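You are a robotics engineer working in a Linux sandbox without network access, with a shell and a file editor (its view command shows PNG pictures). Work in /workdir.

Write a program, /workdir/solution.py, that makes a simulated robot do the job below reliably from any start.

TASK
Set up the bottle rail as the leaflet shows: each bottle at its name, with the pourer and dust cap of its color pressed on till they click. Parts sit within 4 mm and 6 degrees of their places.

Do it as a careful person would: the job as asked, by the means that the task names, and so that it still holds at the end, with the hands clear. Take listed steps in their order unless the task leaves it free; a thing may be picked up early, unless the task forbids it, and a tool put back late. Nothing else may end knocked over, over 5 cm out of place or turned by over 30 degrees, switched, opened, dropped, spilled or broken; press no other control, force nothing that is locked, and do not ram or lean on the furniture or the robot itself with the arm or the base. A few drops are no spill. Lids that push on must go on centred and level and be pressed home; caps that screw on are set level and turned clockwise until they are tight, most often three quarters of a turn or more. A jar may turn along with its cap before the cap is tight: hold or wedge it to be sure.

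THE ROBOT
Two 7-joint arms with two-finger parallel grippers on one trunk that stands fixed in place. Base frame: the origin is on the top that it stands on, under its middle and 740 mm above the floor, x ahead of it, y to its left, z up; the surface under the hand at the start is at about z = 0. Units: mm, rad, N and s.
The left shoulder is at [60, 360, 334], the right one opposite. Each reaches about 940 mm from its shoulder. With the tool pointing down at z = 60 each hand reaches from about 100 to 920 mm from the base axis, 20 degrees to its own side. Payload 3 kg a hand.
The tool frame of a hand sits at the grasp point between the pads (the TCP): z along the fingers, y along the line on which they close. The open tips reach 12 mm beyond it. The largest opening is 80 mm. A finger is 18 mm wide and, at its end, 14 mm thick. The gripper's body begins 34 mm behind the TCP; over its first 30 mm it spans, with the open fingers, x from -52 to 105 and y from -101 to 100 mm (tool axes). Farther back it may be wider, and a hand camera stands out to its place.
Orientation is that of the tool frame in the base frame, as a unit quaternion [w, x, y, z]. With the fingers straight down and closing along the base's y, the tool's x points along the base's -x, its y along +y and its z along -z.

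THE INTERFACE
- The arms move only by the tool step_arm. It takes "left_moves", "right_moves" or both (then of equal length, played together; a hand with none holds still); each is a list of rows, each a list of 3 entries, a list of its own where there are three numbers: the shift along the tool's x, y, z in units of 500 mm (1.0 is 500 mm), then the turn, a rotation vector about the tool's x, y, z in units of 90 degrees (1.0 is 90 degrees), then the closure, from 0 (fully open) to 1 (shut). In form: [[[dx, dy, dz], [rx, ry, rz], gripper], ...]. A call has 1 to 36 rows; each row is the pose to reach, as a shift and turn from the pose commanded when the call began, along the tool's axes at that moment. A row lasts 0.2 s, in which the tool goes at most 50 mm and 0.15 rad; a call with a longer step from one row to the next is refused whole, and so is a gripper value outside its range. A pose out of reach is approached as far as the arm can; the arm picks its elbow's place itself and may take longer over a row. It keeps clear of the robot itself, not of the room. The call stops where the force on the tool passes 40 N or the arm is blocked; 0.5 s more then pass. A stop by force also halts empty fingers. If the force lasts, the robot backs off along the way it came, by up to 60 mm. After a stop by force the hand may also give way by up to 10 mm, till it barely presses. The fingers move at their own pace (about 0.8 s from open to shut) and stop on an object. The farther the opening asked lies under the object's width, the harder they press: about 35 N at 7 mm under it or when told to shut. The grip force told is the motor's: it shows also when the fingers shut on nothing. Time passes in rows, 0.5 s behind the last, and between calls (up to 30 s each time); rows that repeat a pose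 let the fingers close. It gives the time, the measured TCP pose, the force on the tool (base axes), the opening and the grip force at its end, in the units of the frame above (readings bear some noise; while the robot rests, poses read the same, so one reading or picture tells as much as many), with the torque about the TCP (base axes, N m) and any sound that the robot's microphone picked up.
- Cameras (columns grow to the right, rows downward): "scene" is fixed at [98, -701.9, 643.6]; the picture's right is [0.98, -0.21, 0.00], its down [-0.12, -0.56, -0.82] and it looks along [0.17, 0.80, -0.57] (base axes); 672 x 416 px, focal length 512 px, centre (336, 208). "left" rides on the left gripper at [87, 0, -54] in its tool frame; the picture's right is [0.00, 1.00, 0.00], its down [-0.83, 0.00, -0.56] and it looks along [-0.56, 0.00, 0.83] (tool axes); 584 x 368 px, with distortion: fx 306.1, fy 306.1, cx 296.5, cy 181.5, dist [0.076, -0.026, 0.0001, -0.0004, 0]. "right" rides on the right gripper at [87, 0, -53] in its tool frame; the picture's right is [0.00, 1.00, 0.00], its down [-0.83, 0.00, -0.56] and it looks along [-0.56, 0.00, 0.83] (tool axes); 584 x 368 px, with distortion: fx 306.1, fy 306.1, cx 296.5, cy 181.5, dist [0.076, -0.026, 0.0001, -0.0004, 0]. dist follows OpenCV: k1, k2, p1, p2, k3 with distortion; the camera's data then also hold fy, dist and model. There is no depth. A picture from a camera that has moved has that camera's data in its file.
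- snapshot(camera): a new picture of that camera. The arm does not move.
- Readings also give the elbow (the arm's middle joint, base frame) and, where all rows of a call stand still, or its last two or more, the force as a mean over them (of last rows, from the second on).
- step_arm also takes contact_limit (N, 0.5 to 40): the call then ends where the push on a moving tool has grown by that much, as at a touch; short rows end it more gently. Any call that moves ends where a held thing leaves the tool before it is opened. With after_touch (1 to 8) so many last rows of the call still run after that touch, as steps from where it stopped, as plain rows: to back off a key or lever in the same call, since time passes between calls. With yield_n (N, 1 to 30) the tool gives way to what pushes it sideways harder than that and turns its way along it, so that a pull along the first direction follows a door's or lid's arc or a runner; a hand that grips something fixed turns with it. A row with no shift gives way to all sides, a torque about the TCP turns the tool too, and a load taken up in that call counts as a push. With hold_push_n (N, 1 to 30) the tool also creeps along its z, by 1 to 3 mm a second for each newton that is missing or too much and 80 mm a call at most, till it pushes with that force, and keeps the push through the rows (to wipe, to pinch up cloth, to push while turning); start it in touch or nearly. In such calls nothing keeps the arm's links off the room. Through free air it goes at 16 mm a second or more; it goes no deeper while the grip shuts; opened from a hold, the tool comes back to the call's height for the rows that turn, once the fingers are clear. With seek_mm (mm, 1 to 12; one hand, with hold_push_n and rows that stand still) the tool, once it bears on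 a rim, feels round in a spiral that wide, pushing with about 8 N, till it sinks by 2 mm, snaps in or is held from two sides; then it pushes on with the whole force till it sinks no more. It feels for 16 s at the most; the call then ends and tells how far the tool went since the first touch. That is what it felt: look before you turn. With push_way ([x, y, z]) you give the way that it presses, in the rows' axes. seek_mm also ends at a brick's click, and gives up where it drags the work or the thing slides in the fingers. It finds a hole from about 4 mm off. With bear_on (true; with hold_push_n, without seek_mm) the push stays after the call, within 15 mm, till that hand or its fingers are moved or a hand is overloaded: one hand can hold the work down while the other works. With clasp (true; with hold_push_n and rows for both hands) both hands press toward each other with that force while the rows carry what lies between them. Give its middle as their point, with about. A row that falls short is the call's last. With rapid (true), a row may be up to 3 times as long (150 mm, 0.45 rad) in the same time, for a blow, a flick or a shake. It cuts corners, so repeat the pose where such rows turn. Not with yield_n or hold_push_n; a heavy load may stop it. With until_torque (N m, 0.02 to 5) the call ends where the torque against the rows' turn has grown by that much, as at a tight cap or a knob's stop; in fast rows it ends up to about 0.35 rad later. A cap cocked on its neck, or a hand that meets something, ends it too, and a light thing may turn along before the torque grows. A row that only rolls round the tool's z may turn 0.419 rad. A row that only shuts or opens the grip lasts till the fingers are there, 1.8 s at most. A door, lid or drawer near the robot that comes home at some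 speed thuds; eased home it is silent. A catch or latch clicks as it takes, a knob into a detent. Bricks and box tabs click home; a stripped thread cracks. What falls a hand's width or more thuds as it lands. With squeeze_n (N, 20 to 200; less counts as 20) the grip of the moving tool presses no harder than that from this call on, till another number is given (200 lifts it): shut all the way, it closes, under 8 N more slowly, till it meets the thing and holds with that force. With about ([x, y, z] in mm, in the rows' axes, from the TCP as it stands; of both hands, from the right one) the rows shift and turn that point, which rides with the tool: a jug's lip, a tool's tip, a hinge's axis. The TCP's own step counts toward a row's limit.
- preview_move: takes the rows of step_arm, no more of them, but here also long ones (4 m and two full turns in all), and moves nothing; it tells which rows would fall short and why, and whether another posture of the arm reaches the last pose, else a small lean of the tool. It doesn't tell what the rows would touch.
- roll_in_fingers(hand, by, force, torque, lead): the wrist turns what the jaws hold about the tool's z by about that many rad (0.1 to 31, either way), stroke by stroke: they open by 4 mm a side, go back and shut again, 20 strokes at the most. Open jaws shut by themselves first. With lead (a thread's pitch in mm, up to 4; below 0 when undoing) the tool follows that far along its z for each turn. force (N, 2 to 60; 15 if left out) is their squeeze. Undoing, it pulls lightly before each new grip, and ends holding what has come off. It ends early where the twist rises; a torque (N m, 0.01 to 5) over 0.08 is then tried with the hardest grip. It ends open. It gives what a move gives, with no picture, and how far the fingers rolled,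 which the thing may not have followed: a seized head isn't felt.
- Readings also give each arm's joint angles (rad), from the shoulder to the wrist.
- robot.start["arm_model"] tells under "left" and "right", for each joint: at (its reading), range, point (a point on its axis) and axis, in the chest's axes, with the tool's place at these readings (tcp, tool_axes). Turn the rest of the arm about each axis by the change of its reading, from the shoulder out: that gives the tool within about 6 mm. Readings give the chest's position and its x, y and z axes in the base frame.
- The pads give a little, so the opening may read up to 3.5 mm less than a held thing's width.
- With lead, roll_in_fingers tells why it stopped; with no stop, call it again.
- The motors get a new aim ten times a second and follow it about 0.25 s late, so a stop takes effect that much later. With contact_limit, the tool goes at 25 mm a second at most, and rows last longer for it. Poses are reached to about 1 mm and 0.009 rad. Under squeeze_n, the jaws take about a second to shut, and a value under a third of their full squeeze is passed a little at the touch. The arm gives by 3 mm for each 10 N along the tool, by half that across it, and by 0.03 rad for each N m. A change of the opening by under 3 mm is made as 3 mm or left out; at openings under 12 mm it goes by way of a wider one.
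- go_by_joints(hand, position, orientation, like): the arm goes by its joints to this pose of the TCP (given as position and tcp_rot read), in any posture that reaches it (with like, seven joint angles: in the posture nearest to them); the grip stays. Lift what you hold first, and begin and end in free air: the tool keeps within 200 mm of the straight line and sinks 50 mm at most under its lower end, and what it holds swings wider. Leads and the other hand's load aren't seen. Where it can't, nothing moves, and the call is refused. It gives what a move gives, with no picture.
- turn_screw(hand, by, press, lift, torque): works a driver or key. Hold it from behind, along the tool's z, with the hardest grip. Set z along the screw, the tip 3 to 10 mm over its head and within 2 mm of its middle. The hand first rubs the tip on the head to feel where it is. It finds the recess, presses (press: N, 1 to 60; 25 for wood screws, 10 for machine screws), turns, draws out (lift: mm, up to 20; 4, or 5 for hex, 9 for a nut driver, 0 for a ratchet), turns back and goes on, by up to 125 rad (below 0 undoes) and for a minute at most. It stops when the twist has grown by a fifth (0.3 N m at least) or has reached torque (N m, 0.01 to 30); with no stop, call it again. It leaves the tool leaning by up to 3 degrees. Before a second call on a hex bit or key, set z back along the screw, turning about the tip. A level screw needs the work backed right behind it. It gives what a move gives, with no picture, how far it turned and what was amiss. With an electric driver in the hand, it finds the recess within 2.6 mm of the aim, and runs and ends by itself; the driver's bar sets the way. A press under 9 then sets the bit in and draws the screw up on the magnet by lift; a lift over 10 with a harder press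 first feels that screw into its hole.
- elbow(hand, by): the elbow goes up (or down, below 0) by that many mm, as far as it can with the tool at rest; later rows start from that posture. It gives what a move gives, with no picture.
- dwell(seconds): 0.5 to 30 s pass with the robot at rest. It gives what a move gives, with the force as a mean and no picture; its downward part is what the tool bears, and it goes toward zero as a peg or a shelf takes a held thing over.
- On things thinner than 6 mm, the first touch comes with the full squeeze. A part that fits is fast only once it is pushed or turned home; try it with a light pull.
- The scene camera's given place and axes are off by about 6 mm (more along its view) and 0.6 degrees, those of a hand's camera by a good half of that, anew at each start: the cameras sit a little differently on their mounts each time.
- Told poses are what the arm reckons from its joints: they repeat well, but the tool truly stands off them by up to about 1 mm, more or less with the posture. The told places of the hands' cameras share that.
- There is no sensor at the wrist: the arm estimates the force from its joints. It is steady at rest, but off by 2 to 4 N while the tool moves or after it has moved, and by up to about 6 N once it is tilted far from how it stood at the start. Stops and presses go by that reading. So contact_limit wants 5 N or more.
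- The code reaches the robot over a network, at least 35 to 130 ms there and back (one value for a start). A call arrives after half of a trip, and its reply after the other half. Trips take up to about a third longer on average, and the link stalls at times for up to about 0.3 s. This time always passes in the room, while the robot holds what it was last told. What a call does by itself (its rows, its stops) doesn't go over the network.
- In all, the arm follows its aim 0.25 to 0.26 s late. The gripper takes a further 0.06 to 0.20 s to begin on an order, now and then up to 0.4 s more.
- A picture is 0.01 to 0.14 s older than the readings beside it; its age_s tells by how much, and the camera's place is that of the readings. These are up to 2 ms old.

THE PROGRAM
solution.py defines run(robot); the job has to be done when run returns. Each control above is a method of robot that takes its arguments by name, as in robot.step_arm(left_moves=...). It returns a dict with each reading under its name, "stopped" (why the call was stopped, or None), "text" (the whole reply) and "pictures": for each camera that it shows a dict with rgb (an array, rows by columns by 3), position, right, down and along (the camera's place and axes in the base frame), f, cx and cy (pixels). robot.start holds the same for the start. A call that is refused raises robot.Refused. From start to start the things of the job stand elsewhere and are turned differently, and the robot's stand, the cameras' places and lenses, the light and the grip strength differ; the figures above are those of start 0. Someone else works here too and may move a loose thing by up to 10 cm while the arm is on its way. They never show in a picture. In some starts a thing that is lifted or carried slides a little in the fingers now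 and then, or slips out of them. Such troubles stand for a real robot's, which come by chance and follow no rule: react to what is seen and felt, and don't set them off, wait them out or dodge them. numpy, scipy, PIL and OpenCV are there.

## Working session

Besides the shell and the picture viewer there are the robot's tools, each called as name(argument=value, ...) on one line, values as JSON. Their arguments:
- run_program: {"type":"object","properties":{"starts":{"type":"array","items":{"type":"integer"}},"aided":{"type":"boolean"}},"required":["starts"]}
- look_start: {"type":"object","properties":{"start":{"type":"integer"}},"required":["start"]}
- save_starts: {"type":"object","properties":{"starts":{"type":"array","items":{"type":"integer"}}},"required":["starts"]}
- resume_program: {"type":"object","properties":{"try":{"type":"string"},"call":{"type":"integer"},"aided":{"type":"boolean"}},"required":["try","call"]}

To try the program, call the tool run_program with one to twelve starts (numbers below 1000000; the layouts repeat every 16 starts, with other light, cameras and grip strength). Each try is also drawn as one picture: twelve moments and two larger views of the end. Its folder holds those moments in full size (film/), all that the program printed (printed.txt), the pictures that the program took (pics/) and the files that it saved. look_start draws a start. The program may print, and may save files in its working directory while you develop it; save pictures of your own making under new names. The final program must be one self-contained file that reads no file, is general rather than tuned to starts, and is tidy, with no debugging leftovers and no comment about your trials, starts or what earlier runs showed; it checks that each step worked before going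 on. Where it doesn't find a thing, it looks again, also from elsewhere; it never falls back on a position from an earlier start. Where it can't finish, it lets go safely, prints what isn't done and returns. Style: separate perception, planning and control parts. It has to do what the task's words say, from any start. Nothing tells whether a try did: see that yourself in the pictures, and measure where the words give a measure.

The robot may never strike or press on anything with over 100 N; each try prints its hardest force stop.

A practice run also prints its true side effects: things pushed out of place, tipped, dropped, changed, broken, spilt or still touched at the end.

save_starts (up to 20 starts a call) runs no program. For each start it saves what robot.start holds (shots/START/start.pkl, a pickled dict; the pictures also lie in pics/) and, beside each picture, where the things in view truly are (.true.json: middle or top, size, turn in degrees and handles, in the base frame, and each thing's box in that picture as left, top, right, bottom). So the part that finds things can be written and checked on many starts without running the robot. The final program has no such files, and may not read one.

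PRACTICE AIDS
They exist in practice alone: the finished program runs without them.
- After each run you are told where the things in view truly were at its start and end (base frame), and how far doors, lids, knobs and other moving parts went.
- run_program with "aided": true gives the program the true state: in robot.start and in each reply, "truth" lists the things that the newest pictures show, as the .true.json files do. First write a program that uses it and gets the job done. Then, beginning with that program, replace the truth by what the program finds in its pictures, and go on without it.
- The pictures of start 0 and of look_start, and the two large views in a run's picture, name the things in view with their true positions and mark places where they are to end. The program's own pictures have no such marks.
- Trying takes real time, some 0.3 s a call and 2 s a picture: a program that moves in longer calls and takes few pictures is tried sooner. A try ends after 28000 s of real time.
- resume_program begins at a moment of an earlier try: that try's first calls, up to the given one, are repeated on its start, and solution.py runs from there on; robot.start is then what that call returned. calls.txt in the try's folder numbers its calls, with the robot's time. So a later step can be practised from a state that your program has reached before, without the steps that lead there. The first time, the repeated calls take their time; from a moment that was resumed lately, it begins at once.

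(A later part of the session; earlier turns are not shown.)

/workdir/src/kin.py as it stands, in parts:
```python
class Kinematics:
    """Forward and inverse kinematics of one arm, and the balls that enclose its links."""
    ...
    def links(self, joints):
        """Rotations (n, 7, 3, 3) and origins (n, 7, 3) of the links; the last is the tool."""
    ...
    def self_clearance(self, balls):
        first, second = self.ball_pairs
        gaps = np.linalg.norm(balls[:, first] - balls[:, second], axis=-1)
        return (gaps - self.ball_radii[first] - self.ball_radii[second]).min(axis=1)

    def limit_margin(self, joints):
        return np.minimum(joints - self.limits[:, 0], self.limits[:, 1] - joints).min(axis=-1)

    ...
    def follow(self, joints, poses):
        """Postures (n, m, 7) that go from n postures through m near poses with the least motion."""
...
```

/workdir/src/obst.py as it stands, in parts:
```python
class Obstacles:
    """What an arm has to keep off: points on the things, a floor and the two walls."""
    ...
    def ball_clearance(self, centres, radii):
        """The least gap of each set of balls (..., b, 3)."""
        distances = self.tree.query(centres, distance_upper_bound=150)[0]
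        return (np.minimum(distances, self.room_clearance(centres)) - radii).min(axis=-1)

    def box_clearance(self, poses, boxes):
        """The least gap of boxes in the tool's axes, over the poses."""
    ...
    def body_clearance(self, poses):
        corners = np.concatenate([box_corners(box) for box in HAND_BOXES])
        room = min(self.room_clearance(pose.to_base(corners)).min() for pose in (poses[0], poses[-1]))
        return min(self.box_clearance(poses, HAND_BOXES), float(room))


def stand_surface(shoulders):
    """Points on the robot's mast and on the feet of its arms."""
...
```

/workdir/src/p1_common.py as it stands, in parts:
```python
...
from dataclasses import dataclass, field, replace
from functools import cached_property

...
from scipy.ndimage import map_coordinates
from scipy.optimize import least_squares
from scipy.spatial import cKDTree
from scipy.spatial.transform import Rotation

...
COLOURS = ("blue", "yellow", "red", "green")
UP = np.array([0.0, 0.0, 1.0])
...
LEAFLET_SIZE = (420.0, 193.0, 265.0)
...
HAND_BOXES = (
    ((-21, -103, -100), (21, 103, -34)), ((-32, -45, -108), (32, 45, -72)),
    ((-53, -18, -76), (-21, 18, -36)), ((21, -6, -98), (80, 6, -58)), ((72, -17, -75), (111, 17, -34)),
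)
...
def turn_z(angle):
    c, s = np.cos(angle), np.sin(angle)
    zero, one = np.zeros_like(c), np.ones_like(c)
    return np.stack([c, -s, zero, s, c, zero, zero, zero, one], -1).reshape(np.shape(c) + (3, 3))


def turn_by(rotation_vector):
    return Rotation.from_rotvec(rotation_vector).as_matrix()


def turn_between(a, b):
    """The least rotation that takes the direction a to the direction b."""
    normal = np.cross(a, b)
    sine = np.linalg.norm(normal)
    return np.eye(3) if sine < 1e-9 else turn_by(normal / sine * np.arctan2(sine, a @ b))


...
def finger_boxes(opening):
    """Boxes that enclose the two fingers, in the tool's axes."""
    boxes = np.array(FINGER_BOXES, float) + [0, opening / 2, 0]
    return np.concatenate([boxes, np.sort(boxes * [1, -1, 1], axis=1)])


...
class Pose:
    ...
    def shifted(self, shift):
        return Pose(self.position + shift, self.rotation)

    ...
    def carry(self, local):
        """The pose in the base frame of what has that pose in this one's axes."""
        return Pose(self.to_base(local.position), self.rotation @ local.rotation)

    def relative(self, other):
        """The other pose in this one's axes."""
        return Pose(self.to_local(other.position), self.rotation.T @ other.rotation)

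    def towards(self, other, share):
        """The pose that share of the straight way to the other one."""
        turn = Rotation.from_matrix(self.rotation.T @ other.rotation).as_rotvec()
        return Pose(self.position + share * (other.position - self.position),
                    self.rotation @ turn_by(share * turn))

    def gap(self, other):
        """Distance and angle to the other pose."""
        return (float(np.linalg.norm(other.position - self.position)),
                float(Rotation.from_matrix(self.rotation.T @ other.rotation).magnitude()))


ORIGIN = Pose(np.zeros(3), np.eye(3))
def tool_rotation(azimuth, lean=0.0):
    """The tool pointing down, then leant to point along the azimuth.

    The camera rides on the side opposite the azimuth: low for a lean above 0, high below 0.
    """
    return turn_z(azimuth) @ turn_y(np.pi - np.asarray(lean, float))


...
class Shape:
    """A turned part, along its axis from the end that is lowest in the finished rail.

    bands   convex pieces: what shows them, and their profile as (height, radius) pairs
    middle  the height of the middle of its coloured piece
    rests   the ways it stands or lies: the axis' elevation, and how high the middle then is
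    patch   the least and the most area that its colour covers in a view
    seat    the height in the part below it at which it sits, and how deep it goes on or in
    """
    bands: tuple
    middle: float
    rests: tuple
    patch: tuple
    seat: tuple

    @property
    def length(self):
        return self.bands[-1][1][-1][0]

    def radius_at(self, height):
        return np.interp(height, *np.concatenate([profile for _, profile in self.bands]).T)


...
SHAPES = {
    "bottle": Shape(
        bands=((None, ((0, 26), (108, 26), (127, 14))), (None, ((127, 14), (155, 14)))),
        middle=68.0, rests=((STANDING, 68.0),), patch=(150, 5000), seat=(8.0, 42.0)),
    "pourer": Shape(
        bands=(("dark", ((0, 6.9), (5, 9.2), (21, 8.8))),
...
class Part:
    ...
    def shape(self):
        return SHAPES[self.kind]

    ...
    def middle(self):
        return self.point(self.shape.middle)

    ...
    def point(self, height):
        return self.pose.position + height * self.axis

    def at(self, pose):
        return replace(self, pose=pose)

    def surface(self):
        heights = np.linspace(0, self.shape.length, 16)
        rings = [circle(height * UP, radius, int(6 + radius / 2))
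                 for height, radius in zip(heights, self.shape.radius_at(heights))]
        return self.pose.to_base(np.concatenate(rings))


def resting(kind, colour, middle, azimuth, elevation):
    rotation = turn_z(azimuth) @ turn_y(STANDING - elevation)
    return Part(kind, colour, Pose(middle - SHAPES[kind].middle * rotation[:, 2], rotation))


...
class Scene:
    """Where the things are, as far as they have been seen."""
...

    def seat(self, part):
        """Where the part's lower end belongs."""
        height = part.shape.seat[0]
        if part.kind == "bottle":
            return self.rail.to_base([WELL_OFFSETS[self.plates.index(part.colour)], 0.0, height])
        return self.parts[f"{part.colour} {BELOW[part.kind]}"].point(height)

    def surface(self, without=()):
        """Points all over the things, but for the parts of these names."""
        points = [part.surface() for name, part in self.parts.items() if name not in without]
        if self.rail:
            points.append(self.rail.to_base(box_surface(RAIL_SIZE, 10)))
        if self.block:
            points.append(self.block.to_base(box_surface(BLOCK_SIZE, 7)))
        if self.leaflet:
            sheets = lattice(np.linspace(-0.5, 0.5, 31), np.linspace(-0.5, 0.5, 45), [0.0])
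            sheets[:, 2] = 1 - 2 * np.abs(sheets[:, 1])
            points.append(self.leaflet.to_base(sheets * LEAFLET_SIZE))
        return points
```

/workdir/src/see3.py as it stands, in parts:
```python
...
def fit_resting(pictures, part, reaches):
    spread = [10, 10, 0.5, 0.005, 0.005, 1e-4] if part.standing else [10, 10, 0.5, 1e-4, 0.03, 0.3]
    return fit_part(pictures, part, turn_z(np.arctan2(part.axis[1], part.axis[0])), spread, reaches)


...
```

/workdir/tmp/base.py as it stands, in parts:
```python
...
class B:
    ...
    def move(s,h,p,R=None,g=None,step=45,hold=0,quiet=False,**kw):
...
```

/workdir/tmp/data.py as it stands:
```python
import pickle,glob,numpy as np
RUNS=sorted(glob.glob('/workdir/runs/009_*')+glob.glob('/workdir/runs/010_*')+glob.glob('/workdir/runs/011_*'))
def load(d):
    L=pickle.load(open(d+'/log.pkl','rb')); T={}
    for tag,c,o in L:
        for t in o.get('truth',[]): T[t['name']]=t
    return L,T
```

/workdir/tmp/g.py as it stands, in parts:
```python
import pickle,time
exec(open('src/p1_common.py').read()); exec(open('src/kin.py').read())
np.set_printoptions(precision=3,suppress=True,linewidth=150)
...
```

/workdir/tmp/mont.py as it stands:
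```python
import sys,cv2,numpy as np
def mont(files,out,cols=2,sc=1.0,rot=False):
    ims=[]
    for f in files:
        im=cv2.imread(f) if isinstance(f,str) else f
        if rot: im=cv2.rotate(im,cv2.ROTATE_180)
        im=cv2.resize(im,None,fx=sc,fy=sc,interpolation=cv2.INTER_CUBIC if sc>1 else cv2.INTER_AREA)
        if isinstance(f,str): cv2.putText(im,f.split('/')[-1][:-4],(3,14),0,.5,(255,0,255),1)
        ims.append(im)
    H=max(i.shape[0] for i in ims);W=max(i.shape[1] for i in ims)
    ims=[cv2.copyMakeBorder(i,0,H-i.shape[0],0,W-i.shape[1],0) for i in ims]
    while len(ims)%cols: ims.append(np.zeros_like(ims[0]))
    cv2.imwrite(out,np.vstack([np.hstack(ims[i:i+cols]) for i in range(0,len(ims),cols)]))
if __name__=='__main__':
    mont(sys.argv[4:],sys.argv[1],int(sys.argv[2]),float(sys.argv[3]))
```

View /workdir/tmp/m.png

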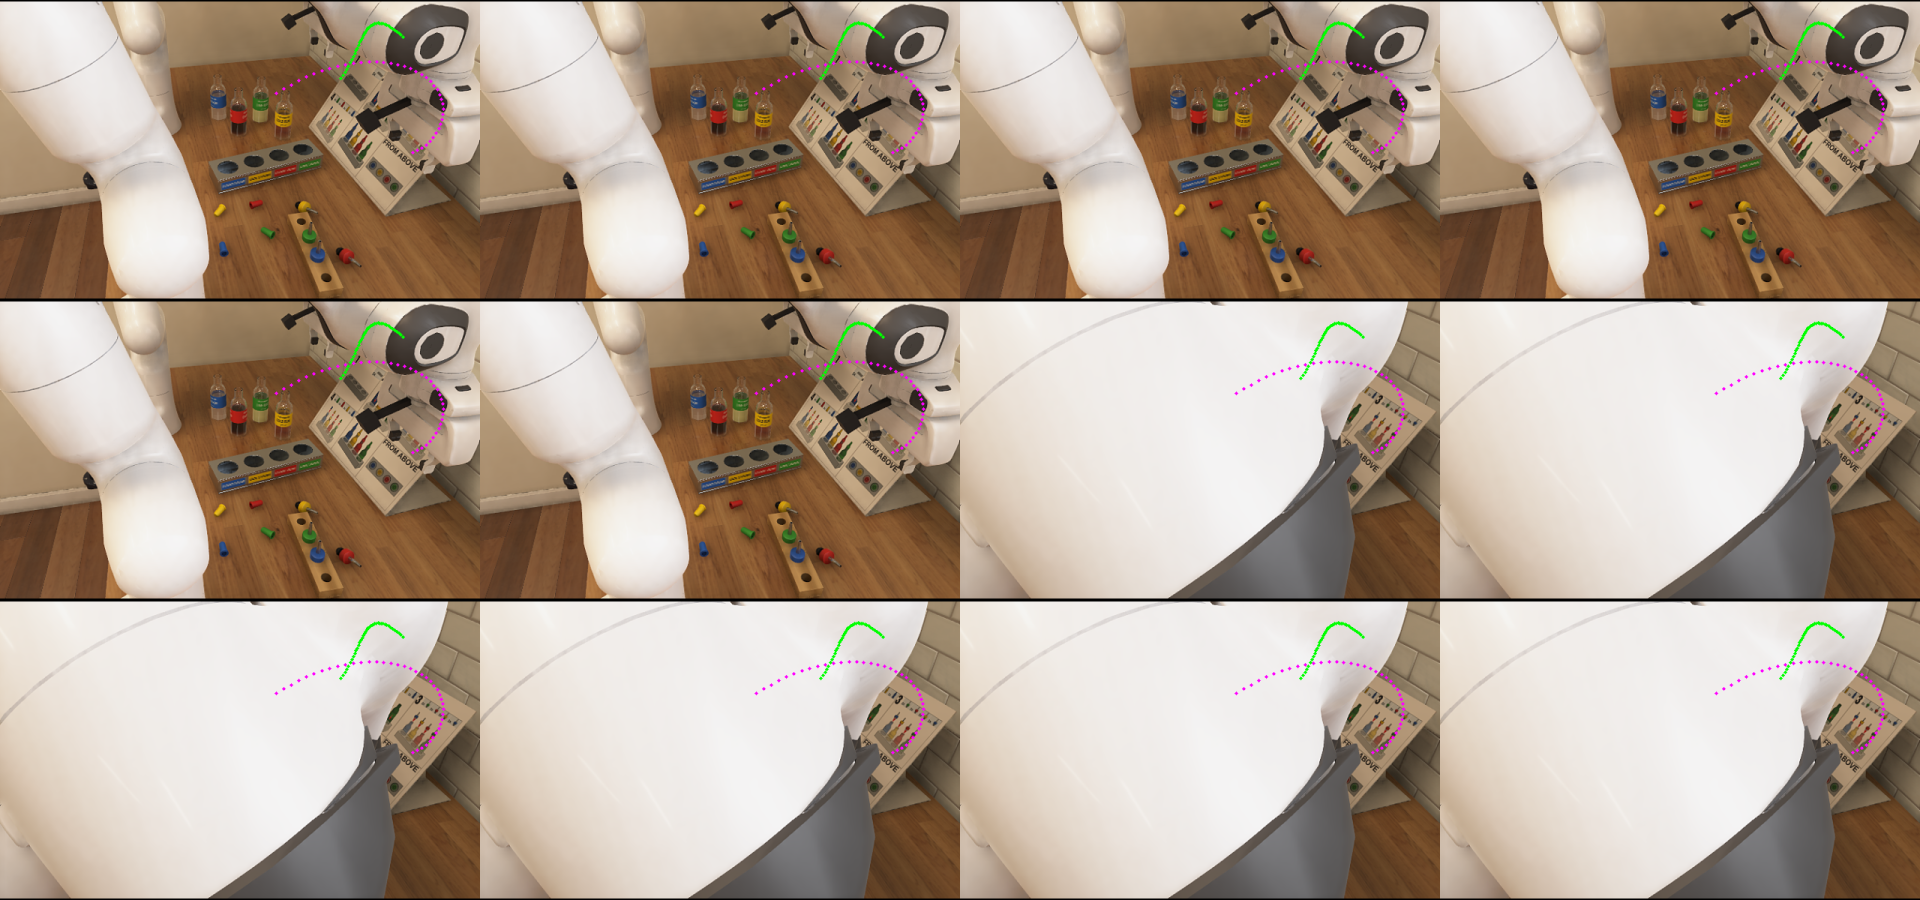

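```bash
cd /workdir; python3 - <<'E'
s=open('src/p1_common.py').read()
s=s.replace('''    """The least rotation that takes the direction a to the direction b."""
    normal = np.cross(a, b)
    sine = np.linalg.norm(normal)
    return np.eye(3) if sine < 1e-9 else turn_by(normal / sine * np.arctan2(sine, a @ b))
''','''    """The least rotation that takes the direction a to the direction b."""
    normal = np.cross(a, b) + [0.0, 1e-12, 0.0]
    sine = np.linalg.norm(normal, axis=-1, keepdims=True)
    return turn_by(normal / sine * np.arctan2(sine, (a * b).sum(axis=-1, keepdims=True)))
''')
s=s.replace('''from scipy.optimize import least_squares
from scipy.spatial import cKDTree
''','''from scipy.sparse.csgraph import dijkstra
from scipy.spatial import Delaunay, cKDTree
''')
s=s.replace('''    @property
    def standing(self):''','''    @property
    def azimuth(self):
        return float(np.arctan2(self.axis[1], self.axis[0]))

    @property
    def standing(self):''')
s=s.replace('''    def surface(self):
        heights = np.linspace(0, self.shape.length, 16)
''','''    def surface(self):
        heights = np.linspace(0, self.shape.length, 24)
''')
s=s.replace('''    def seat(self, part):''','''    def with_part(self, part):
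        return replace(self, parts={**self.parts, part.name: part})

    def without(self, part):
        return replace(self, parts={name: other for name, other in self.parts.items() if name != part.name})

    def seat(self, part):''')
s=s.replace('''    def surface(self, without=()):
        """Points all over the things, but for the parts of these names."""
        points = [part.surface() for name, part in self.parts.items() if name not in without]
''','''    def surface(self):
        """Points all over the things."""
        points = [part.surface() for part in self.parts.values()]
''')
open('src/p1_common.py','w').write(s)
s=open('src/see3.py').read()
s=s.replace("turn_z(np.arctan2(part.axis[1], part.axis[0]))","turn_z(part.azimuth)")
open('src/see3.py','w').write(s)
E
cat > src/plan.py <<'E'
# For each kind: the heights at which the fingers may hold it with what each costs, and the leans.
GRASP_HEIGHTS = {"bottle": {143: 0.0}, "pourer": {30: 0.0, 35: 0.3, 49: 1.5}, "cap": {19: 0.0}}
GRASP_LEANS = {
    "bottle": (0, 15, -15, 30, -30, 45, -45, 60, -60, 75),
    "pourer": (0, 15, 30, 45, -15, -30, -45),
    "cap": (0, 15, -15, -30, -38),
}
FINGER_ROOM = (22.0, 14.0, 8.0, 5.0)
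LOWEST_TCP = 15.5
TRAVEL_HEIGHT = 340.0
APPROACH = 95.0
BOTTLE_TILT = 0.4
AZIMUTHS = np.radians(np.arange(0, 360, 10))


def shortfall(value, least, ample):
    """A cost that is 0 from ample up, grows to 1 at least and is infinite below that."""
    return np.where(value < least, np.inf, np.clip((ample - value) / (ample - least), 0, 1) ** 2)


def straight_line(start, end, step):
    """Poses after start, up to end, at most that many mm apart, a radian counting as 320 mm."""
    distance, angle = start.gap(end)
    count = int(max(distance, angle * 320) / step) + 1
    return [start.towards(end, (index + 1) / count) for index in range(count)]


def backed_off(pose, distance):
    return pose.shifted(-distance * pose.rotation[:, 2])


def way_up(pose):
    """Poses straight above one, the first high enough for a joint move."""
    return [pose.shifted(rise * UP) for rise in np.arange(APPROACH, max(TRAVEL_HEIGHT - pose.position[2], 130), 50)]


def width_in_fingers(held):
    """The opening that a part, given in the tool's axes, takes up."""
    points = held.surface()
    between = (np.abs(points[:, 0]) < 12) & (points[:, 2] > -7) & (points[:, 2] < 15)
    return 2 * float(np.abs(points[between, 1]).max(initial=0.0))


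def seated_pose(held, seat, rotation):
    """The tool pose, turned about as given, that stands the held part upright on the seat."""
    rotation = turn_between(rotation @ held.axis, UP) @ rotation
    return Pose(seat - rotation @ held.pose.position, rotation)


@dataclass(frozen=True)
class Grasp:
    """A way to take a part. For one that lies, the azimuth counts from that of its axis."""
    azimuth: float
    lean: float
    height: float

    def pose(self, part):
        position = part.point(self.height)
        position[2] = max(position[2], LOWEST_TCP)
        return Pose(position, tool_rotation(self.azimuth + (0 if part.standing else part.azimuth), self.lean))

    def hold(self, part):
        """The part in the tool's axes, once it is taken."""
        return part.at(self.pose(part).relative(part.pose))


@dataclass
class Visit:
    """A goal for the tool, with the straight ways by which it comes and leaves.

    Both ways are listed from the goal outward, and may be cut short after their first pose.
    The joint waypoints lead to the outer end of the way in; posture is the arm's after leaving.
    """
    goal: Pose
    way_in: list
    way_out: list
    cost: float = 0.0
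    opening: float = 80.0
    grasp: Grasp = None
    waypoints: list = None
    posture: np.ndarray = None
    aside: Part = None


class Planner:
    """Plans for one arm as it stands, among the things and beside the rest of the robot."""

    def __init__(self, kinematics, joints, scene, robot_surface, held=None):
        self.kinematics, self.joints, self.held = kinematics, joints, held
        self.scene, self.robot_surface = scene, robot_surface
        floor = 0.0 if scene.rail and scene.leaflet else LEAFLET_SIZE[2]
        self.obstacles = Obstacles(scene.surface() + [robot_surface], floor)

    def later(self, joints, scene, held=None):
        return Planner(self.kinematics, joints, scene, self.robot_surface, held)

    # ---- Postures and joint moves

    def posture_cost(self, joints):
        """The cost of postures (..., 7) for being near a limit, the arm itself or a thing."""
        arm, flat = self.kinematics, joints.reshape(-1, 7)
        balls = arm.balls(flat)
        gaps = self.obstacles.ball_clearance(balls[:, arm.ARM_BALLS], arm.ball_radii[arm.ARM_BALLS])
        cost = (shortfall(arm.limit_margin(flat), 0.07, 0.45) + shortfall(arm.self_clearance(balls), 6, 45)
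                + shortfall(gaps, 10, 70))
        return cost.reshape(joints.shape[:-1])

    def clearances(self, joints):
        """For postures (n, 7): the gap of the arm and its load to the things, and to itself."""
        arm, held = self.kinematics, self.held
        balls = arm.balls(joints)
        gaps = self.obstacles.ball_clearance(balls[:, arm.MOVING_BALLS], arm.ball_radii[arm.MOVING_BALLS])
        if held:
            rotations, origins = arm.links(joints)
            heights = np.linspace(0, held.shape.length, 6)
            centres = origins[:, 6:] + np.einsum("nij,bj->nbi", rotations[:, 6], held.point(heights[:, None]))
            gaps = np.minimum(gaps, self.obstacles.ball_clearance(centres, held.shape.radius_at(heights)))
            if held.kind == "bottle":
                gaps[(rotations[:, 6] @ held.axis)[:, 2] < np.cos(BOTTLE_TILT)] = -np.inf
        return gaps, arm.self_clearance(balls)

    def leg_is_clear(self, start, end):
        """Whether a joint move keeps its distance, which may be less only near a tight end."""
        shares = np.linspace(0, 1, 8 + int(np.abs(end - start).max() * 12))[:, None]
        joints = start + shares * (end - start)
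        tcps = self.kinematics.links(joints)[1][:, 6]
        astray = np.linalg.norm(tcps - tcps[0] - shares * (tcps[-1] - tcps[0]), axis=1)
        if astray.max() > 150 or tcps[:, 2].min() < tcps[[0, -1], 2].min() - 30:
            return False
        gaps, inner = self.clearances(joints)
        needed = np.minimum(*(gaps[end] - 3 + 0.15 * np.linalg.norm(tcps - tcps[end], axis=1) for end in (0, -1)))
        return bool((gaps > np.minimum(needed, 40)).all() and inner.min() > min(8, inner[0] - 2, inner[-1] - 2))

    def roadmap(self, end):
        """Postures with much room round them, spread along the way to end."""
        arm, random = self.kinematics, np.random.default_rng(0)
        shares = random.uniform(-0.15, 1.15, (500, 1)).clip(0, 1)
        joints = (self.joints + shares * (end - self.joints)
                  + random.normal(0, 1, (500, 7)) * random.uniform(0.1, 0.6, (500, 1)))
        if self.held and self.held.kind == "bottle":
            rotations, origins = (frames[:, 6] for frames in arm.links(joints))
            upright = Pose(origins, turn_between(rotations @ self.held.axis, UP) @ rotations)
            joints = arm.follow(joints, [upright, upright])[:, -1]
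        gaps, inner = self.clearances(joints)
        return joints[(gaps > 55) & (inner > 15) & (arm.limit_margin(joints) > 0.15)][:60]

    def joint_way(self, end):
        """Postures that lead clear of everything to end, or None."""
        if self.leg_is_clear(self.joints, end):
            return [end]
        nodes = np.vstack([end, self.joints, self.roadmap(end)])
        lengths, clear = np.linalg.norm(nodes[:, None] - nodes, axis=-1) + 0.6, set()
        for _ in range(200):
            onward = dijkstra(lengths, indices=0, return_predecessors=True)[1]
            if onward[1] < 0:
                break
            path = [1]
            while path[-1]:
                path.append(onward[path[-1]])
            for leg in zip(path, path[1:]):
                if leg not in clear and not self.leg_is_clear(*nodes[list(leg)]):
                    lengths[leg] = lengths[leg[::-1]] = 0.0
                    break
                clear.add(leg)
            else:
                return list(nodes[path[1:]])
        return None

    def along(self, postures, way):
        """How far each posture best goes along a way: the cost, the count of poses, the last posture."""
        track = self.kinematics.follow(postures, way)
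        costs = np.maximum.accumulate(self.posture_cost(track), axis=1) + 0.25 * np.arange(len(way))[::-1]
        ends = costs.argmin(axis=1)
        return costs.min(axis=1), ends + 1, track[np.arange(len(track)), ends]

    def cheapest(self, visits, limit=np.inf):
        """The visit that the arm does best, with its ways and waypoints settled, or None."""
        ranked, best = [], None
        for visit in visits:
            postures = self.kinematics.postures(visit.goal) if visit.cost < limit else []
            if len(postures):
                fixed = (visit.cost + 0.1 * np.linalg.norm(postures - self.joints, axis=1)
                         + 0.15 * np.abs(postures[:, 2]))
                own = self.posture_cost(postures)
                order = [index for index in np.argsort(fixed + own)[:30:3] if fixed[index] + own[index] < limit]
                if order:
                    ranked.append(((fixed + own)[order[0]], visit, postures[order], fixed[order], own[order]))
        for bound, visit, postures, fixed, own in sorted(ranked, key=lambda entry: entry[0])[:12]:
            if bound >= limit - 0.05:
                break
            cost_in, count_in, entries = self.along(postures, visit.way_in)
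            cost_out, count_out, exits = self.along(postures, visit.way_out)
            costs = fixed + np.maximum(own, np.maximum(cost_in, cost_out))
            for index in np.argsort(costs)[:2]:
                waypoints = costs[index] < limit and self.joint_way(entries[index])
                if waypoints:
                    limit = costs[index]
                    best = replace(visit, cost=limit, waypoints=waypoints, posture=exits[index],
                                   way_in=visit.way_in[:count_in[index]], way_out=visit.way_out[:count_out[index]])
                    break
        return best

    def plan_pose(self, poses):
        """The best visit to any one of some poses in free air."""
        costs = [float(shortfall(self.obstacles.body_clearance([pose]), 25, 60)) for pose in poses]
        return self.cheapest([Visit(pose, [pose], [pose], cost) for pose, cost in zip(poses, costs)])

    # ---- Taking and placing

    def hand_visit(self, goal, way_in, held):
        """A visit at which the fingers open round the part, costed for their room and the hand's."""
        visit = Visit(goal, way_in, way_up(goal))
        poses = [goal] + straight_line(goal, way_in[0], 22) + straight_line(goal, visit.way_out[0], 22)
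        visit.cost = float(shortfall(self.obstacles.body_clearance(poses + way_in + visit.way_out), 5, 25))
        if np.isfinite(visit.cost):
            openings = np.clip(width_in_fingers(held) + np.array(FINGER_ROOM), 14, 80)
            gaps = np.array([self.obstacles.box_clearance(poses, finger_boxes(opening)) for opening in openings])
            costs = 0.3 * np.arange(len(openings)) + shortfall(gaps, 1.5, 10)
            visit.opening, visit.cost = float(openings[costs.argmin()]), visit.cost + float(costs.min())
        return visit

    def taking(self, part, grasp):
        goal = grasp.pose(part)
        hover = backed_off(goal, APPROACH)
        way_in = [hover] + [hover.shifted(rise * UP) for rise in np.arange(50, 260 - hover.position[2], 50)]
        return replace(self.hand_visit(goal, way_in, grasp.hold(part)), grasp=grasp)

    def plan_place(self, limit=np.inf):
        """The visit that puts the held part on its seat, or None."""
        seat, upright = self.scene.seat(self.held), turn_between(self.held.axis, UP)
        goals = [seated_pose(self.held, seat, turn_z(azimuth) @ upright) for azimuth in AZIMUTHS]
        return self.cheapest([self.hand_visit(goal, way_up(goal), self.held) for goal in goals], limit)

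    def plan_take(self, part, limit=np.inf):
        """The visit that takes the part so that it can then be put on its seat, or None."""
        scene, best = self.scene.without(part), None
        beside = self.later(self.joints, scene)
        for cost, grasps in grasp_groups(part):
            if cost + 0.4 >= limit:
                break
            take = self.cheapest([beside.taking(part, grasp) for grasp in grasps], limit - cost)
            place = take and self.later(take.posture, scene, take.grasp.hold(part)).plan_place(
                limit - cost - take.cost)
            if place:
                limit = cost + take.cost + place.cost
                best = replace(take, cost=limit)
        return best

    def plan_grab(self, part):
        """The visit that takes a lying part in any way, even across its axis, or None."""
        beside, visits = self.later(self.joints, self.scene.without(part)), []
        for azimuth, lean, (height, cost) in product(np.radians(np.arange(0, 360, 15)), np.radians([0, 15, -20, -35]),
                                                     GRASP_HEIGHTS[part.kind].items()):
            grasp = Grasp(azimuth, lean, height)
            twist = np.arcsin(abs(np.sin(azimuth)))
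            if twist < (1.6 if part.kind == "cap" else 0.6) and fits_hand(part, grasp):
                visit = beside.taking(part, grasp)
                visits.append(replace(visit, cost=visit.cost + cost + abs(np.sin(2 * twist)) + twist + 0.3 * abs(lean)))
        return self.cheapest(visits)

    def plan_put_down(self, part):
        """The visit that puts the held part on the table, to rest like the given one, or None."""
        goal = part.pose.carry(self.held.pose.relative(ORIGIN))
        return self.cheapest([self.hand_visit(goal, way_up(goal), self.held)])


def fits_hand(part, grasp):
    return Obstacles([part.surface()]).box_clearance([grasp.pose(part)], HAND_BOXES) > 2.0


def grasp_groups(part):
    """Grasps of the part, in groups that hold it alike, with what each hold costs; best first."""
    sides, groups = [AZIMUTHS] if part.standing else [[0.0], [np.pi]], []
    for lean, azimuths, (height, cost) in product(np.radians(GRASP_LEANS[part.kind]), sides,
                                                  GRASP_HEIGHTS[part.kind].items()):
        grasps = [Grasp(azimuth, lean, height) for azimuth in azimuths]
        axis = grasps[0].hold(part).axis
        slant = np.arctan2(-axis[0], -axis[2])
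        if abs(slant) < 1.75 and fits_hand(part, grasps[0]):
            groups.append((cost + 0.3 * abs(lean) + 0.5 * slant ** 2 + max(-slant - 0.3, 0), grasps))
    return sorted(groups, key=lambda group: group[0])
E
sed -i 's/^from functools import cached_property/from functools import cached_property\nfrom itertools import product/' src/p1_common.py
cd tmp; cat > t_plan.py <<'E'
from lib import *
import time
S=pickle.load(open('scenes.pkl','rb')); K={h:Kinematics(S['model'][h],np.array([0,0,334.])) for h in ('left','right')}
stand=stand_surface([k.shoulder for k in K.values()])
def scene(n):
    sc=Scene(plates=list(COLOURS),**{k:Pose(np.array(c)*[1,1,0],turn_z(y)) for k,(c,y) in S[n]['fix'].items()})
    for a in S[n]['parts']: p=resting(*a); sc.parts[p.name]=p
    return sc
def park(h):
    s=1 if h=='left' else -1; Q=K[h].postures(Pose(np.array([330.,560*s,440]),tool_rotation(.5*s))); return Q[(np.abs(Q[:,2])+np.abs(Q[:,4])).argmin()]
def slant(part,v):
    a=v.goal.relative(part.pose).rotation[:,2]; return np.degrees(np.arctan2(-a[0],-a[2]))
def PL(h,sc): o='left' if h=='right' else 'right'; return Planner(K[h],park(h),sc,np.r_[stand,K[o].surface(park(o))])
def job(n):
    sc=scene(n); out='%2d'%n; t0=time.time()
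    for kind in SHAPES:
        out+=' '; todo=list(COLOURS); again=[]
        while todo:
            c=todo.pop(0); p=sc.parts[c+' '+kind]; best=None
            for h in (('left','right') if kind=='bottle' else ('right','left')):
                if best and best.cost<2.5: break
                v=PL(h,sc).plan_take(p,best.cost-.5 if best else np.inf)
                if v: best,bh=v,h
            if best:
                if kind!='bottle' or best.cost>2.5: out+='|%s%s%s l%.0f s%.0f h%d o%d c%.1f w%d '%(c[0],kind[0],bh[0].upper(),np.degrees(best.grasp.lean),slant(p,best),best.grasp.height,best.opening,best.cost,len(best.waypoints))
            elif c not in again: again.append(c); todo.append(c); continue
            else:
                out+='|%s%s NONE %s '%(c[0],kind[0],p.middle[:2].round())
                for h in K:
                    v=PL(h,sc).plan_grab(p); out+=h[0]+(' a%.0f l%.0f c%.1f '%(np.degrees(v.grasp.azimuth),np.degrees(v.grasp.lean),v.cost) if v else ' - ')
            sc.parts[p.name]=p.at(Pose(sc.seat(p),np.eye(3)))
    return out+' %.0fs'%(time.time()-t0)
if __name__=='__main__':
    from multiprocessing import Pool
    for s in Pool(2).imap(job,[int(a) for a in sys.argv[1:]] or range(16)): print(s,flush=True)
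E
export OMP_NUM_THREADS=1 OPENBLAS_NUM_THREADS=1; time python3 t_plan.py
```

```text
 0  |bpR l-30 s-30 h49 o51 c2.5 w1 |rpR l-15 s55 h30 o37 c2.9 w1 |gpR l-15 s-15 h49 o50 c2.2 w1 |yp NONE [ 387. -118.] l a345 l0 c1.2 r a165 l0 c1.2  |bcR l-30 s64 h19 o39 c2.6 w2 |ycL l-30 s64 h19 o39 c3.4 w3 |gcR l-30 s64 h19 o39 c2.3 w2 |rc NONE [278. -72.] l a270 l-35 c2.4 r a90 l0 c2.4  78s
 1  |ypR l0 s-70 h30 o51 c2.7 w1 |rpR l-30 s40 h30 o51 c1.3 w1 |gpR l-30 s40 h30 o51 c3.2 w2 |bp NONE [ 432. -259.] l - r -  |bcL l-38 s56 h19 o39 c2.7 w2 |ycL l-30 s64 h19 o39 c1.7 w2 |rcL l-38 s56 h19 o39 c2.7 w2 |gcL l15 s15 h19 o38 c1.2 w2  72s
 2  |bpR l-15 s-15 h49 o50 c2.0 w1 |ypR l0 s70 h30 o51 c2.0 w3 |rpR l0 s70 h30 o51 c1.4 w1 |gpR l0 s0 h49 o35 c1.8 w1  |ycR l-38 s56 h19 o39 c2.2 w1 |rcL l-15 s79 h19 o37 c2.1 w3 |gcR l-38 s56 h19 o39 c2.5 w1 |bc NONE [ 104. -226.] l - r -  42s
 3  |bpR l15 s15 h49 o50 c2.2 w1 |ypR l0 s0 h49 o35 c2.2 w1 |rpR l-30 s40 h30 o51 c2.2 w1 |gpR l0 s0 h49 o35 c1.8 w1  |bcL l-30 s64 h19 o39 c1.8 w2 |ycL l-15 s79 h19 o37 c2.0 w3 |rcL l-15 s79 h19 o37 c1.6 w2 |gcL l-30 s64 h19 o39 c2.3 w2  65s
 4  |bpR l0 s0 h49 o35 c1.8 w1 |ypR l-15 s55 h30 o51 c2.0 w1 |rpR l-30 s40 h30 o51 c1.9 w2 |gpR l-15 s-15 h49 o51 c2.0 w1  |bcR l-38 s56 h19 o39 c2.1 w1 |rcL l-15 s79 h19 o37 c2.4 w2 |gcL l-30 s64 h19 o39 c1.9 w2 |yc NONE [ 89. -93.] l a270 l15 c2.7 r a135 l-35 c3.4  57s
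 5  |ypR l-15 s55 h30 o51 c2.2 w1 |rpR l-15 s55 h30 o51 c1.5 w1 |gpR l-15 s-15 h49 o51 c2.0 w1 |bp NONE [ 332. -299.] l - r -  |bcR l-38 s56 h19 o39 c2.8 w1 |rcR l0 s94 h19 o37 c3.4 w2 |gcL l-30 s64 h19 o39 c2.5 w2 |yc NONE [ 163. -110.] l a150 l-35 c2.5 r a30 l0 c3.5  35s
 6  |bpR l-30 s-30 h35 o51 c2.4 w1 |ypR l-15 s-15 h49 o49 c2.0 w1 |rpR l15 s-55 h30 o51 c2.0 w1 |gpR l0 s0 h49 o35 c1.9 w1  |bcL l15 s-79 h19 o37 c5.2 w2 |ycR l-30 s64 h19 o39 c2.9 w1 |rcR l-30 s64 h19 o39 c2.6 w1 |gcL l-30 s64 h19 o39 c1.8 w3  59s
 7  |bpR l30 s30 h49 o51 c2.4 w1 |rpR l-45 s25 h49 o49 c3.2 w1 |gpR l-15 s-15 h49 o51 c2.0 w1 |yp NONE [413. -10.] l a30 l-35 c3.4 r a30 l-35 c3.5  |bcL l-15 s79 h19 o37 c2.6 w2 |ycR l-30 s64 h19 o39 c2.3 w1 |gcL l0 s94 h19 o37 c4.2 w3 |rc NONE [254.  -7.] l a180 l-20 c1.8 r a15 l0 c1.5  61s
 8  |ypR l0 s0 h49 o35 c2.2 w1 |gpR l-15 s-15 h49 o50 c2.0 w1 |bp NONE [ 477. -234.] l a30 l15 c4.9 r a30 l15 c4.8 |rpR l-15 s77 h49 o35 c3.7 w1  |bcR l-15 s79 h19 o37 c3.4 w2 |yc NONE [  92. -217.] l - r - |rc NONE [395. -82.] l a180 l-35 c1.4 r a180 l-35 c1.4 |gc NONE [ 210. -314.] l a0 l15 c1.5 r -  47s
 9  |bpR l0 s0 h49 o35 c2.4 w1 |ypR l0 s0 h49 o35 c2.0 w1 |rpR l-15 s-15 h49 o50 c2.0 w1 |gpR l0 s0 h49 o35 c1.9 w1  |ycR l-30 s64 h19 o39 c1.5 w1 |rcR l-15 s79 h19 o37 c2.0 w1 |gcR l-38 s56 h19 o39 c2.5 w1 |bc NONE [  88. -224.] l - r -  39s
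10  |bpR l-15 s-15 h49 o50 c2.0 w1 |ypR l0 s0 h49 o35 c1.9 w1 |rpR l-30 s40 h30 o51 c1.8 w1 |gpR l-15 s-15 h49 o50 c2.2 w1  |ycR l-38 s56 h19 o39 c2.3 w2 |rcR l-30 s64 h19 o39 c2.1 w1 |gcL l-30 s64 h19 o39 c2.3 w2 |bc NONE [ 105. -176.] l a15 l-35 c1.7 r a165 l15 c3.6  58s
11  |bpR l0 s0 h49 o35 c2.5 w1 |ypR l0 s-70 h35 o34 c4.9 w1 |rpR l-15 s-15 h49 o50 c2.2 w1 |gpR l15 s15 h49 o50 c2.5 w1  |bcR l-38 s56 h19 o39 c3.4 w1 |ycL l15 s-79 h19 o37 c4.0 w3 |rcR l-15 s79 h19 o37 c2.0 w1 |gcL l0 s94 h19 o37 c2.9 w2  53s
12  |bpL l0 s0 h49 o35 c1.9 w2 |ypR l0 s0 h49 o35 c1.9 w1 |rpR l-30 s40 h30 o51 c1.1 w1 |gpR l-15 s-15 h49 o50 c2.0 w1  |bcR l-38 s56 h19 o39 c4.1 w2 |ycR l-38 s56 h19 o39 c2.1 w2 |rcL l-15 s79 h19 o37 c2.3 w2 |gcL l-15 s79 h19 o37 c3.6 w2  47s
13  |bpR l-15 s55 h30 o51 c2.0 w2 |ypR l0 s0 h49 o35 c2.0 w1 |rpR l-30 s40 h30 o51 c1.6 w1 |gpR l-15 s-15 h49 o49 c2.0 w1  |gcR l-38 s56 h19 o39 c2.4 w2 |bc NONE [ 187. -304.] l - r - |yc NONE [ 200. -162.] l a0 l0 c1.1 r a0 l-20 c1.3 |rc NONE [316. -94.] l a345 l15 c3.4 r a345 l15 c2.9  35s
14 |bbL l45 s45 h143 o49 c3.3 w2  |bpR l-15 s-15 h49 o50 c2.1 w1 |ypR l0 s0 h49 o35 c1.9 w1 |rpR l0 s70 h30 o51 c1.5 w1 |gpR l0 s0 h49 o35 c1.9 w1  |bcL l0 s94 h19 o37 c4.6 w2 |rcL l-30 s64 h19 o39 c1.8 w2 |gcL l-15 s79 h19 o37 c1.9 w2 |yc NONE [210.  72.] l a165 l-35 c1.6 r a165 l-35 c1.7  44s
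15  |bpR l-30 s40 h30 o51 c2.0 w1 |ypR l0 s0 h49 o35 c2.2 w1 |rpL l-30 s40 h30 o51 c1.5 w2 |gpR l0 s0 h49 o35 c1.9 w1  |bcL l-30 s64 h19 o39 c2.6 w3 |ycR l-30 s64 h19 o39 c2.3 w1 |rcR l-15 s79 h19 o37 c2.5 w1 |gcR l-30 s64 h19 o39 c2.0 w1  40s
real	6m58.737s
user	13m38.954s
sys	0m6.947s
```

```bash
cd /workdir/tmp; export OMP_NUM_THREADS=1 OPENBLAS_NUM_THREADS=1; sed -i 's/"pourer": {30: 0.0, 35: 0.3, 49: 1.5}/"pourer": {30: 0.0, 38: 0.3, 51: 1.5}/' ../src/plan.py; cat > t_diag.py <<'E'
from t_plan import *
def staged(n,kind):
    sc=scene(n)
    for k in SHAPES:
        if k==kind: break
        for c in COLOURS:
            p=sc.parts[c+' '+k]; sc.parts[p.name]=p.at(Pose(sc.seat(p),np.eye(3)))
    return sc
def diag(n,c,kind):
    sc=staged(n,kind); p=sc.parts[c+' '+kind]; print('==',n,p.name,p.middle.round(),p.axis.round(2),'seat',sc.seat(p).round())
    for h in ('right','left'):
        P=PL(h,sc.without(p)); rows=[]
        for az,l,ht in product(range(0,360,15),(0,15,-20,-35),GRASP_HEIGHTS[kind]):
            g=Grasp(np.radians(az),np.radians(l),ht); v=P.taking(p,g); Q=K[h].postures(v.goal); b=P.obstacles.body_clearance([v.goal]); f=P.obstacles.box_clearance([v.goal],finger_boxes(width_in_fingers(g.hold(p))+5))
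            if not len(Q) or (kind=='pourer' and abs(np.sin(g.azimuth))>.6): continue
            B=K[h].balls(Q); gap=P.obstacles.ball_clearance(B[:,K[h].ARM_BALLS],K[h].ball_radii[K[h].ARM_BALLS]); sf=K[h].self_clearance(B); lm=K[h].limit_margin(Q); i=np.minimum(np.minimum(gap-10,sf-6),(lm-.07)*100).argmax()
            rows.append((min(b-5,f-1.5,gap[i]-10,sf[i]-6,(lm[i]-.07)*100),'%s az%3d l%3d h%d body %.0f fing %.1f gap %.0f self %.0f lim %.2f vcost %.1f'%(h[0],az,l,ht,b,f,gap[i],sf[i],lm[i],v.cost),v,Q))
        for r in sorted(rows,key=lambda r:-r[0])[:4]: print(r[1],'in %.1f out %.1f'%(P.along(r[3],r[2].way_in)[0].min(),P.along(r[3],r[2].way_out)[0].min()),bool(P.cheapest([r[2]])))
if __name__=='__main__':
    for a in sys.argv[1:]:
        n,c,k=a.split(','); diag(int(n),c,k)
E
python3 t_diag.py 2,blue,cap 8,yellow,cap 9,blue,cap 13,blue,cap 1,blue,pourer 5,blue,pourer 8,blue,pourer; python3 mont.py m.png 2 1.5 ../runs/010_start41/pics/00[3-9]_right.png ../runs/010_start41/pics/01[0-5]_right.png; ls ../runs/010_start41/pics/*.png
```

```text
== 2 blue cap [ 104. -226.    8.] [ 0.12 -0.99 -0.07] seat [207. 135. 184.]
r az315 l 15 h19 body 17 fing 40.0 gap 57 self 68 lim 0.25 vcost 0.1 in inf out inf False
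r az300 l 15 h19 body 16 fing 36.1 gap 46 self 64 lim 0.24 vcost 0.2 in inf out 2.6 False
r az330 l 15 h19 body 15 fing 40.0 gap 51 self 70 lim 0.26 vcost 0.3 in inf out inf False
r az300 l  0 h19 body 11 fing 32.3 gap 13 self 8 lim 0.09 vcost 0.5 in inf out inf False
l az315 l 15 h19 body 17 fing 40.0 gap 55 self 194 lim 0.69 vcost inf in 0.6 out 1.4 False
l az300 l 15 h19 body 16 fing 36.1 gap 46 self 186 lim 0.71 vcost inf in 0.9 out 1.5 False
l az105 l-35 h19 body 15 fing 27.5 gap 63 self 188 lim 0.60 vcost inf in 0.0 out 0.8 False
l az330 l 15 h19 body 15 fing 40.0 gap 54 self 188 lim 0.59 vcost inf in 0.5 out 1.4 False
== 8 yellow cap [  92. -217.    8.] [ 0.97 -0.22 -0.07] seat [276.  55. 184.]
r az225 l 15 h19 body 20 fing 37.8 gap 30 self 68 lim 0.22 vcost 0.1 in inf out 2.6 False
r az240 l 15 h19 body 20 fing 40.0 gap 35 self 74 lim 0.26 vcost 0.1 in inf out inf False
r az255 l 15 h19 body 20 fing 40.0 gap 39 self 77 lim 0.27 vcost 0.1 in inf out inf False
r az270 l 15 h19 body 20 fing 40.0 gap 34 self 78 lim 0.27 vcost 0.1 in inf out inf False
l az225 l 15 h19 body 20 fing 37.8 gap 39 self 182 lim 0.86 vcost inf in 0.9 out 1.5 False
l az240 l 15 h19 body 20 fing 40.0 gap 35 self 194 lim 0.32 vcost inf in 0.6 out 1.3 False
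l az255 l 15 h19 body 20 fing 40.0 gap 35 self 192 lim 0.83 vcost inf in 0.4 out 1.3 False
l az270 l 15 h19 body 20 fing 40.0 gap 40 self 191 lim 0.83 vcost inf in 0.5 out 1.0 False
== 9 blue cap [  88. -224.    8.] [ 0.07 -1.   -0.07] seat [186. 150. 184.]
r az  0 l 15 h19 body 17 fing 28.9 gap 43 self 67 lim 0.24 vcost 0.2 in inf out inf False
r az345 l 15 h19 body 13 fing 33.7 gap 52 self 68 lim 0.24 vcost 0.4 in inf out inf False
r az315 l 15 h19 body 13 fing 37.5 gap 49 self 63 lim 0.24 vcost 0.4 in inf out inf False
r az300 l 15 h19 body 12 fing 27.2 gap 33 self 57 lim 0.22 vcost 0.4 in 1.9 out 3.1 False
l az  0 l 15 h19 body 17 fing 28.9 gap 43 self 166 lim 0.47 vcost inf in 1.0 out 1.4 False
l az120 l-35 h19 body 15 fing 27.5 gap 70 self 194 lim 0.73 vcost inf in 0.0 out 0.9 False
l az345 l 15 h19 body 13 fing 33.7 gap 43 self 188 lim 0.62 vcost inf in 0.8 out 1.4 False
l az315 l 15 h19 body 13 fing 37.5 gap 49 self 193 lim 0.62 vcost inf in 0.9 out 1.5 False
== 13 blue cap [ 187. -304.    8.] [ 0.9  -0.42 -0.07] seat [305. 213. 184.]
r az195 l 15 h19 body 20 fing 23.7 gap 50 self 67 lim 0.25 vcost 0.1 in inf out inf False
r az210 l 15 h19 body 20 fing 31.6 gap 60 self 71 lim 0.26 vcost 0.1 in inf out inf False
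r az270 l 15 h19 body 19 fing 26.3 gap 40 self 63 lim 0.24 vcost 0.1 in inf out 2.7 False
r az255 l 15 h19 body 17 fing 34.9 gap 56 self 69 lim 0.25 vcost 0.1 in inf out inf False
l az195 l 15 h19 body 20 fing 23.7 gap 48 self 157 lim 0.38 vcost inf in 0.5 out 0.9 False
l az210 l 15 h19 body 20 fing 31.6 gap 50 self 166 lim 0.57 vcost inf in 0.3 out 0.9 False
l az270 l 15 h19 body 19 fing 26.3 gap 40 self 189 lim 0.81 vcost inf in 0.9 out 1.5 False
l az255 l 15 h19 body 17 fing 34.9 gap 56 self 182 lim 0.73 vcost inf in 0.7 out 1.3 False
== 1 blue pourer [ 432. -259.   17.] [ 0.01 -0.94  0.34] seat [381.  24. 142.]
r az  0 l  0 h51 body 25 fing 0.8 gap 77 self 189 lim 0.43 vcost inf in 0.2 out 0.2 False
r az180 l  0 h51 body 25 fing 0.8 gap 77 self 187 lim 0.43 vcost inf in 0.2 out 0.2 False
r az  0 l 15 h51 body 5 fing 0.0 gap 47 self 186 lim 0.43 vcost inf in 0.1 out 0.1 False
r az180 l 15 h51 body 15 fing -0.5 gap 72 self 182 lim 0.43 vcost inf in 0.2 out 0.2 False
l az  0 l  0 h51 body 25 fing 0.8 gap 77 self 177 lim 0.70 vcost inf in 0.0 out 0.0 False
l az180 l  0 h51 body 25 fing 0.8 gap 77 self 188 lim 0.40 vcost inf in 0.1 out 0.1 False
l az  0 l 15 h51 body 5 fing 0.0 gap 72 self 180 lim 0.79 vcost inf in 0.0 out 0.0 False
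l az180 l 15 h51 body 15 fing -0.5 gap 72 self 163 lim 0.24 vcost inf in inf out 0.7 False
== 5 blue pourer [ 332. -299.   17.] [ 0.24 -0.91  0.34] seat [215.  17. 142.]
r az  0 l  0 h51 body 31 fing 1.4 gap 68 self 129 lim 0.35 vcost inf in 1.4 out 1.9 False
r az180 l  0 h51 body 31 fing 1.4 gap 68 self 129 lim 0.35 vcost inf in 1.0 out 1.0 False
r az  0 l 15 h51 body 24 fing 0.3 gap 44 self 129 lim 0.34 vcost inf in 1.4 out 1.8 False
r az 15 l 15 h51 body 19 fing 0.1 gap 41 self 124 lim 0.40 vcost inf in 1.1 out 1.6 False
l az  0 l  0 h51 body 31 fing 1.4 gap 68 self 185 lim 0.70 vcost inf in 0.0 out 0.1 False
l az180 l  0 h51 body 31 fing 1.4 gap 68 self 200 lim 0.64 vcost inf in 0.0 out 0.1 False
l az  0 l 15 h51 body 24 fing 0.3 gap 44 self 193 lim 0.78 vcost inf in 0.0 out 0.0 False
l az 15 l 15 h51 body 19 fing 0.1 gap 41 self 190 lim 0.77 vcost inf in 0.0 out 0.0 False
== 8 blue pourer [ 477. -234.   14.] [-0.55  0.83 -0.03] seat [276. 129. 142.]
r az 30 l 15 h30 body 6 fing 2.6 gap 23 self 203 lim 0.61 vcost 2.4 in 0.3 out 0.1 True
r az 30 l  0 h30 body 15 fing 0.2 gap 44 self 187 lim 0.56 vcost inf in 0.0 out 0.0 False
r az165 l  0 h51 body 4 fing -0.1 gap 32 self 189 lim 0.46 vcost inf in 0.0 out 0.0 False
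r az345 l  0 h51 body 4 fing -0.1 gap 32 self 200 lim 0.50 vcost inf in 0.0 out 0.0 False
l az 30 l 15 h30 body 6 fing 2.6 gap 23 self 186 lim 0.54 vcost 2.4 in 0.3 out 0.1 True
l az 30 l  0 h30 body 15 fing 0.2 gap 44 self 202 lim 0.73 vcost inf in 0.0 out 0.0 False
l az165 l  0 h51 body 4 fing -0.1 gap 32 self 189 lim 0.76 vcost inf in 0.0 out 0.0 False
l az345 l  0 h51 body 4 fing -0.1 gap 32 self 200 lim 0.62 vcost inf in 0.0 out 0.0 False
../runs/010_start41/pics/000_left.png
../runs/010_start41/pics/000_right.png
../runs/010_start41/pics/000_scene.png
../runs/010_start41/pics/006_right.png
../runs/010_start41/pics/008_right.png
../runs/010_start41/pics/010_right.png
../runs/010_start41/pics/014_right.png
../runs/010_start41/pics/018_right.png
../runs/010_start41/pics/024_left.png
../runs/010_start41/pics/026_left.png
../runs/010_start41/pics/028_left.png
../runs/010_start41/pics/031_left.png
../runs/010_start41/pics/033_left.png
../runs/010_start41/pics/037_left.png
```

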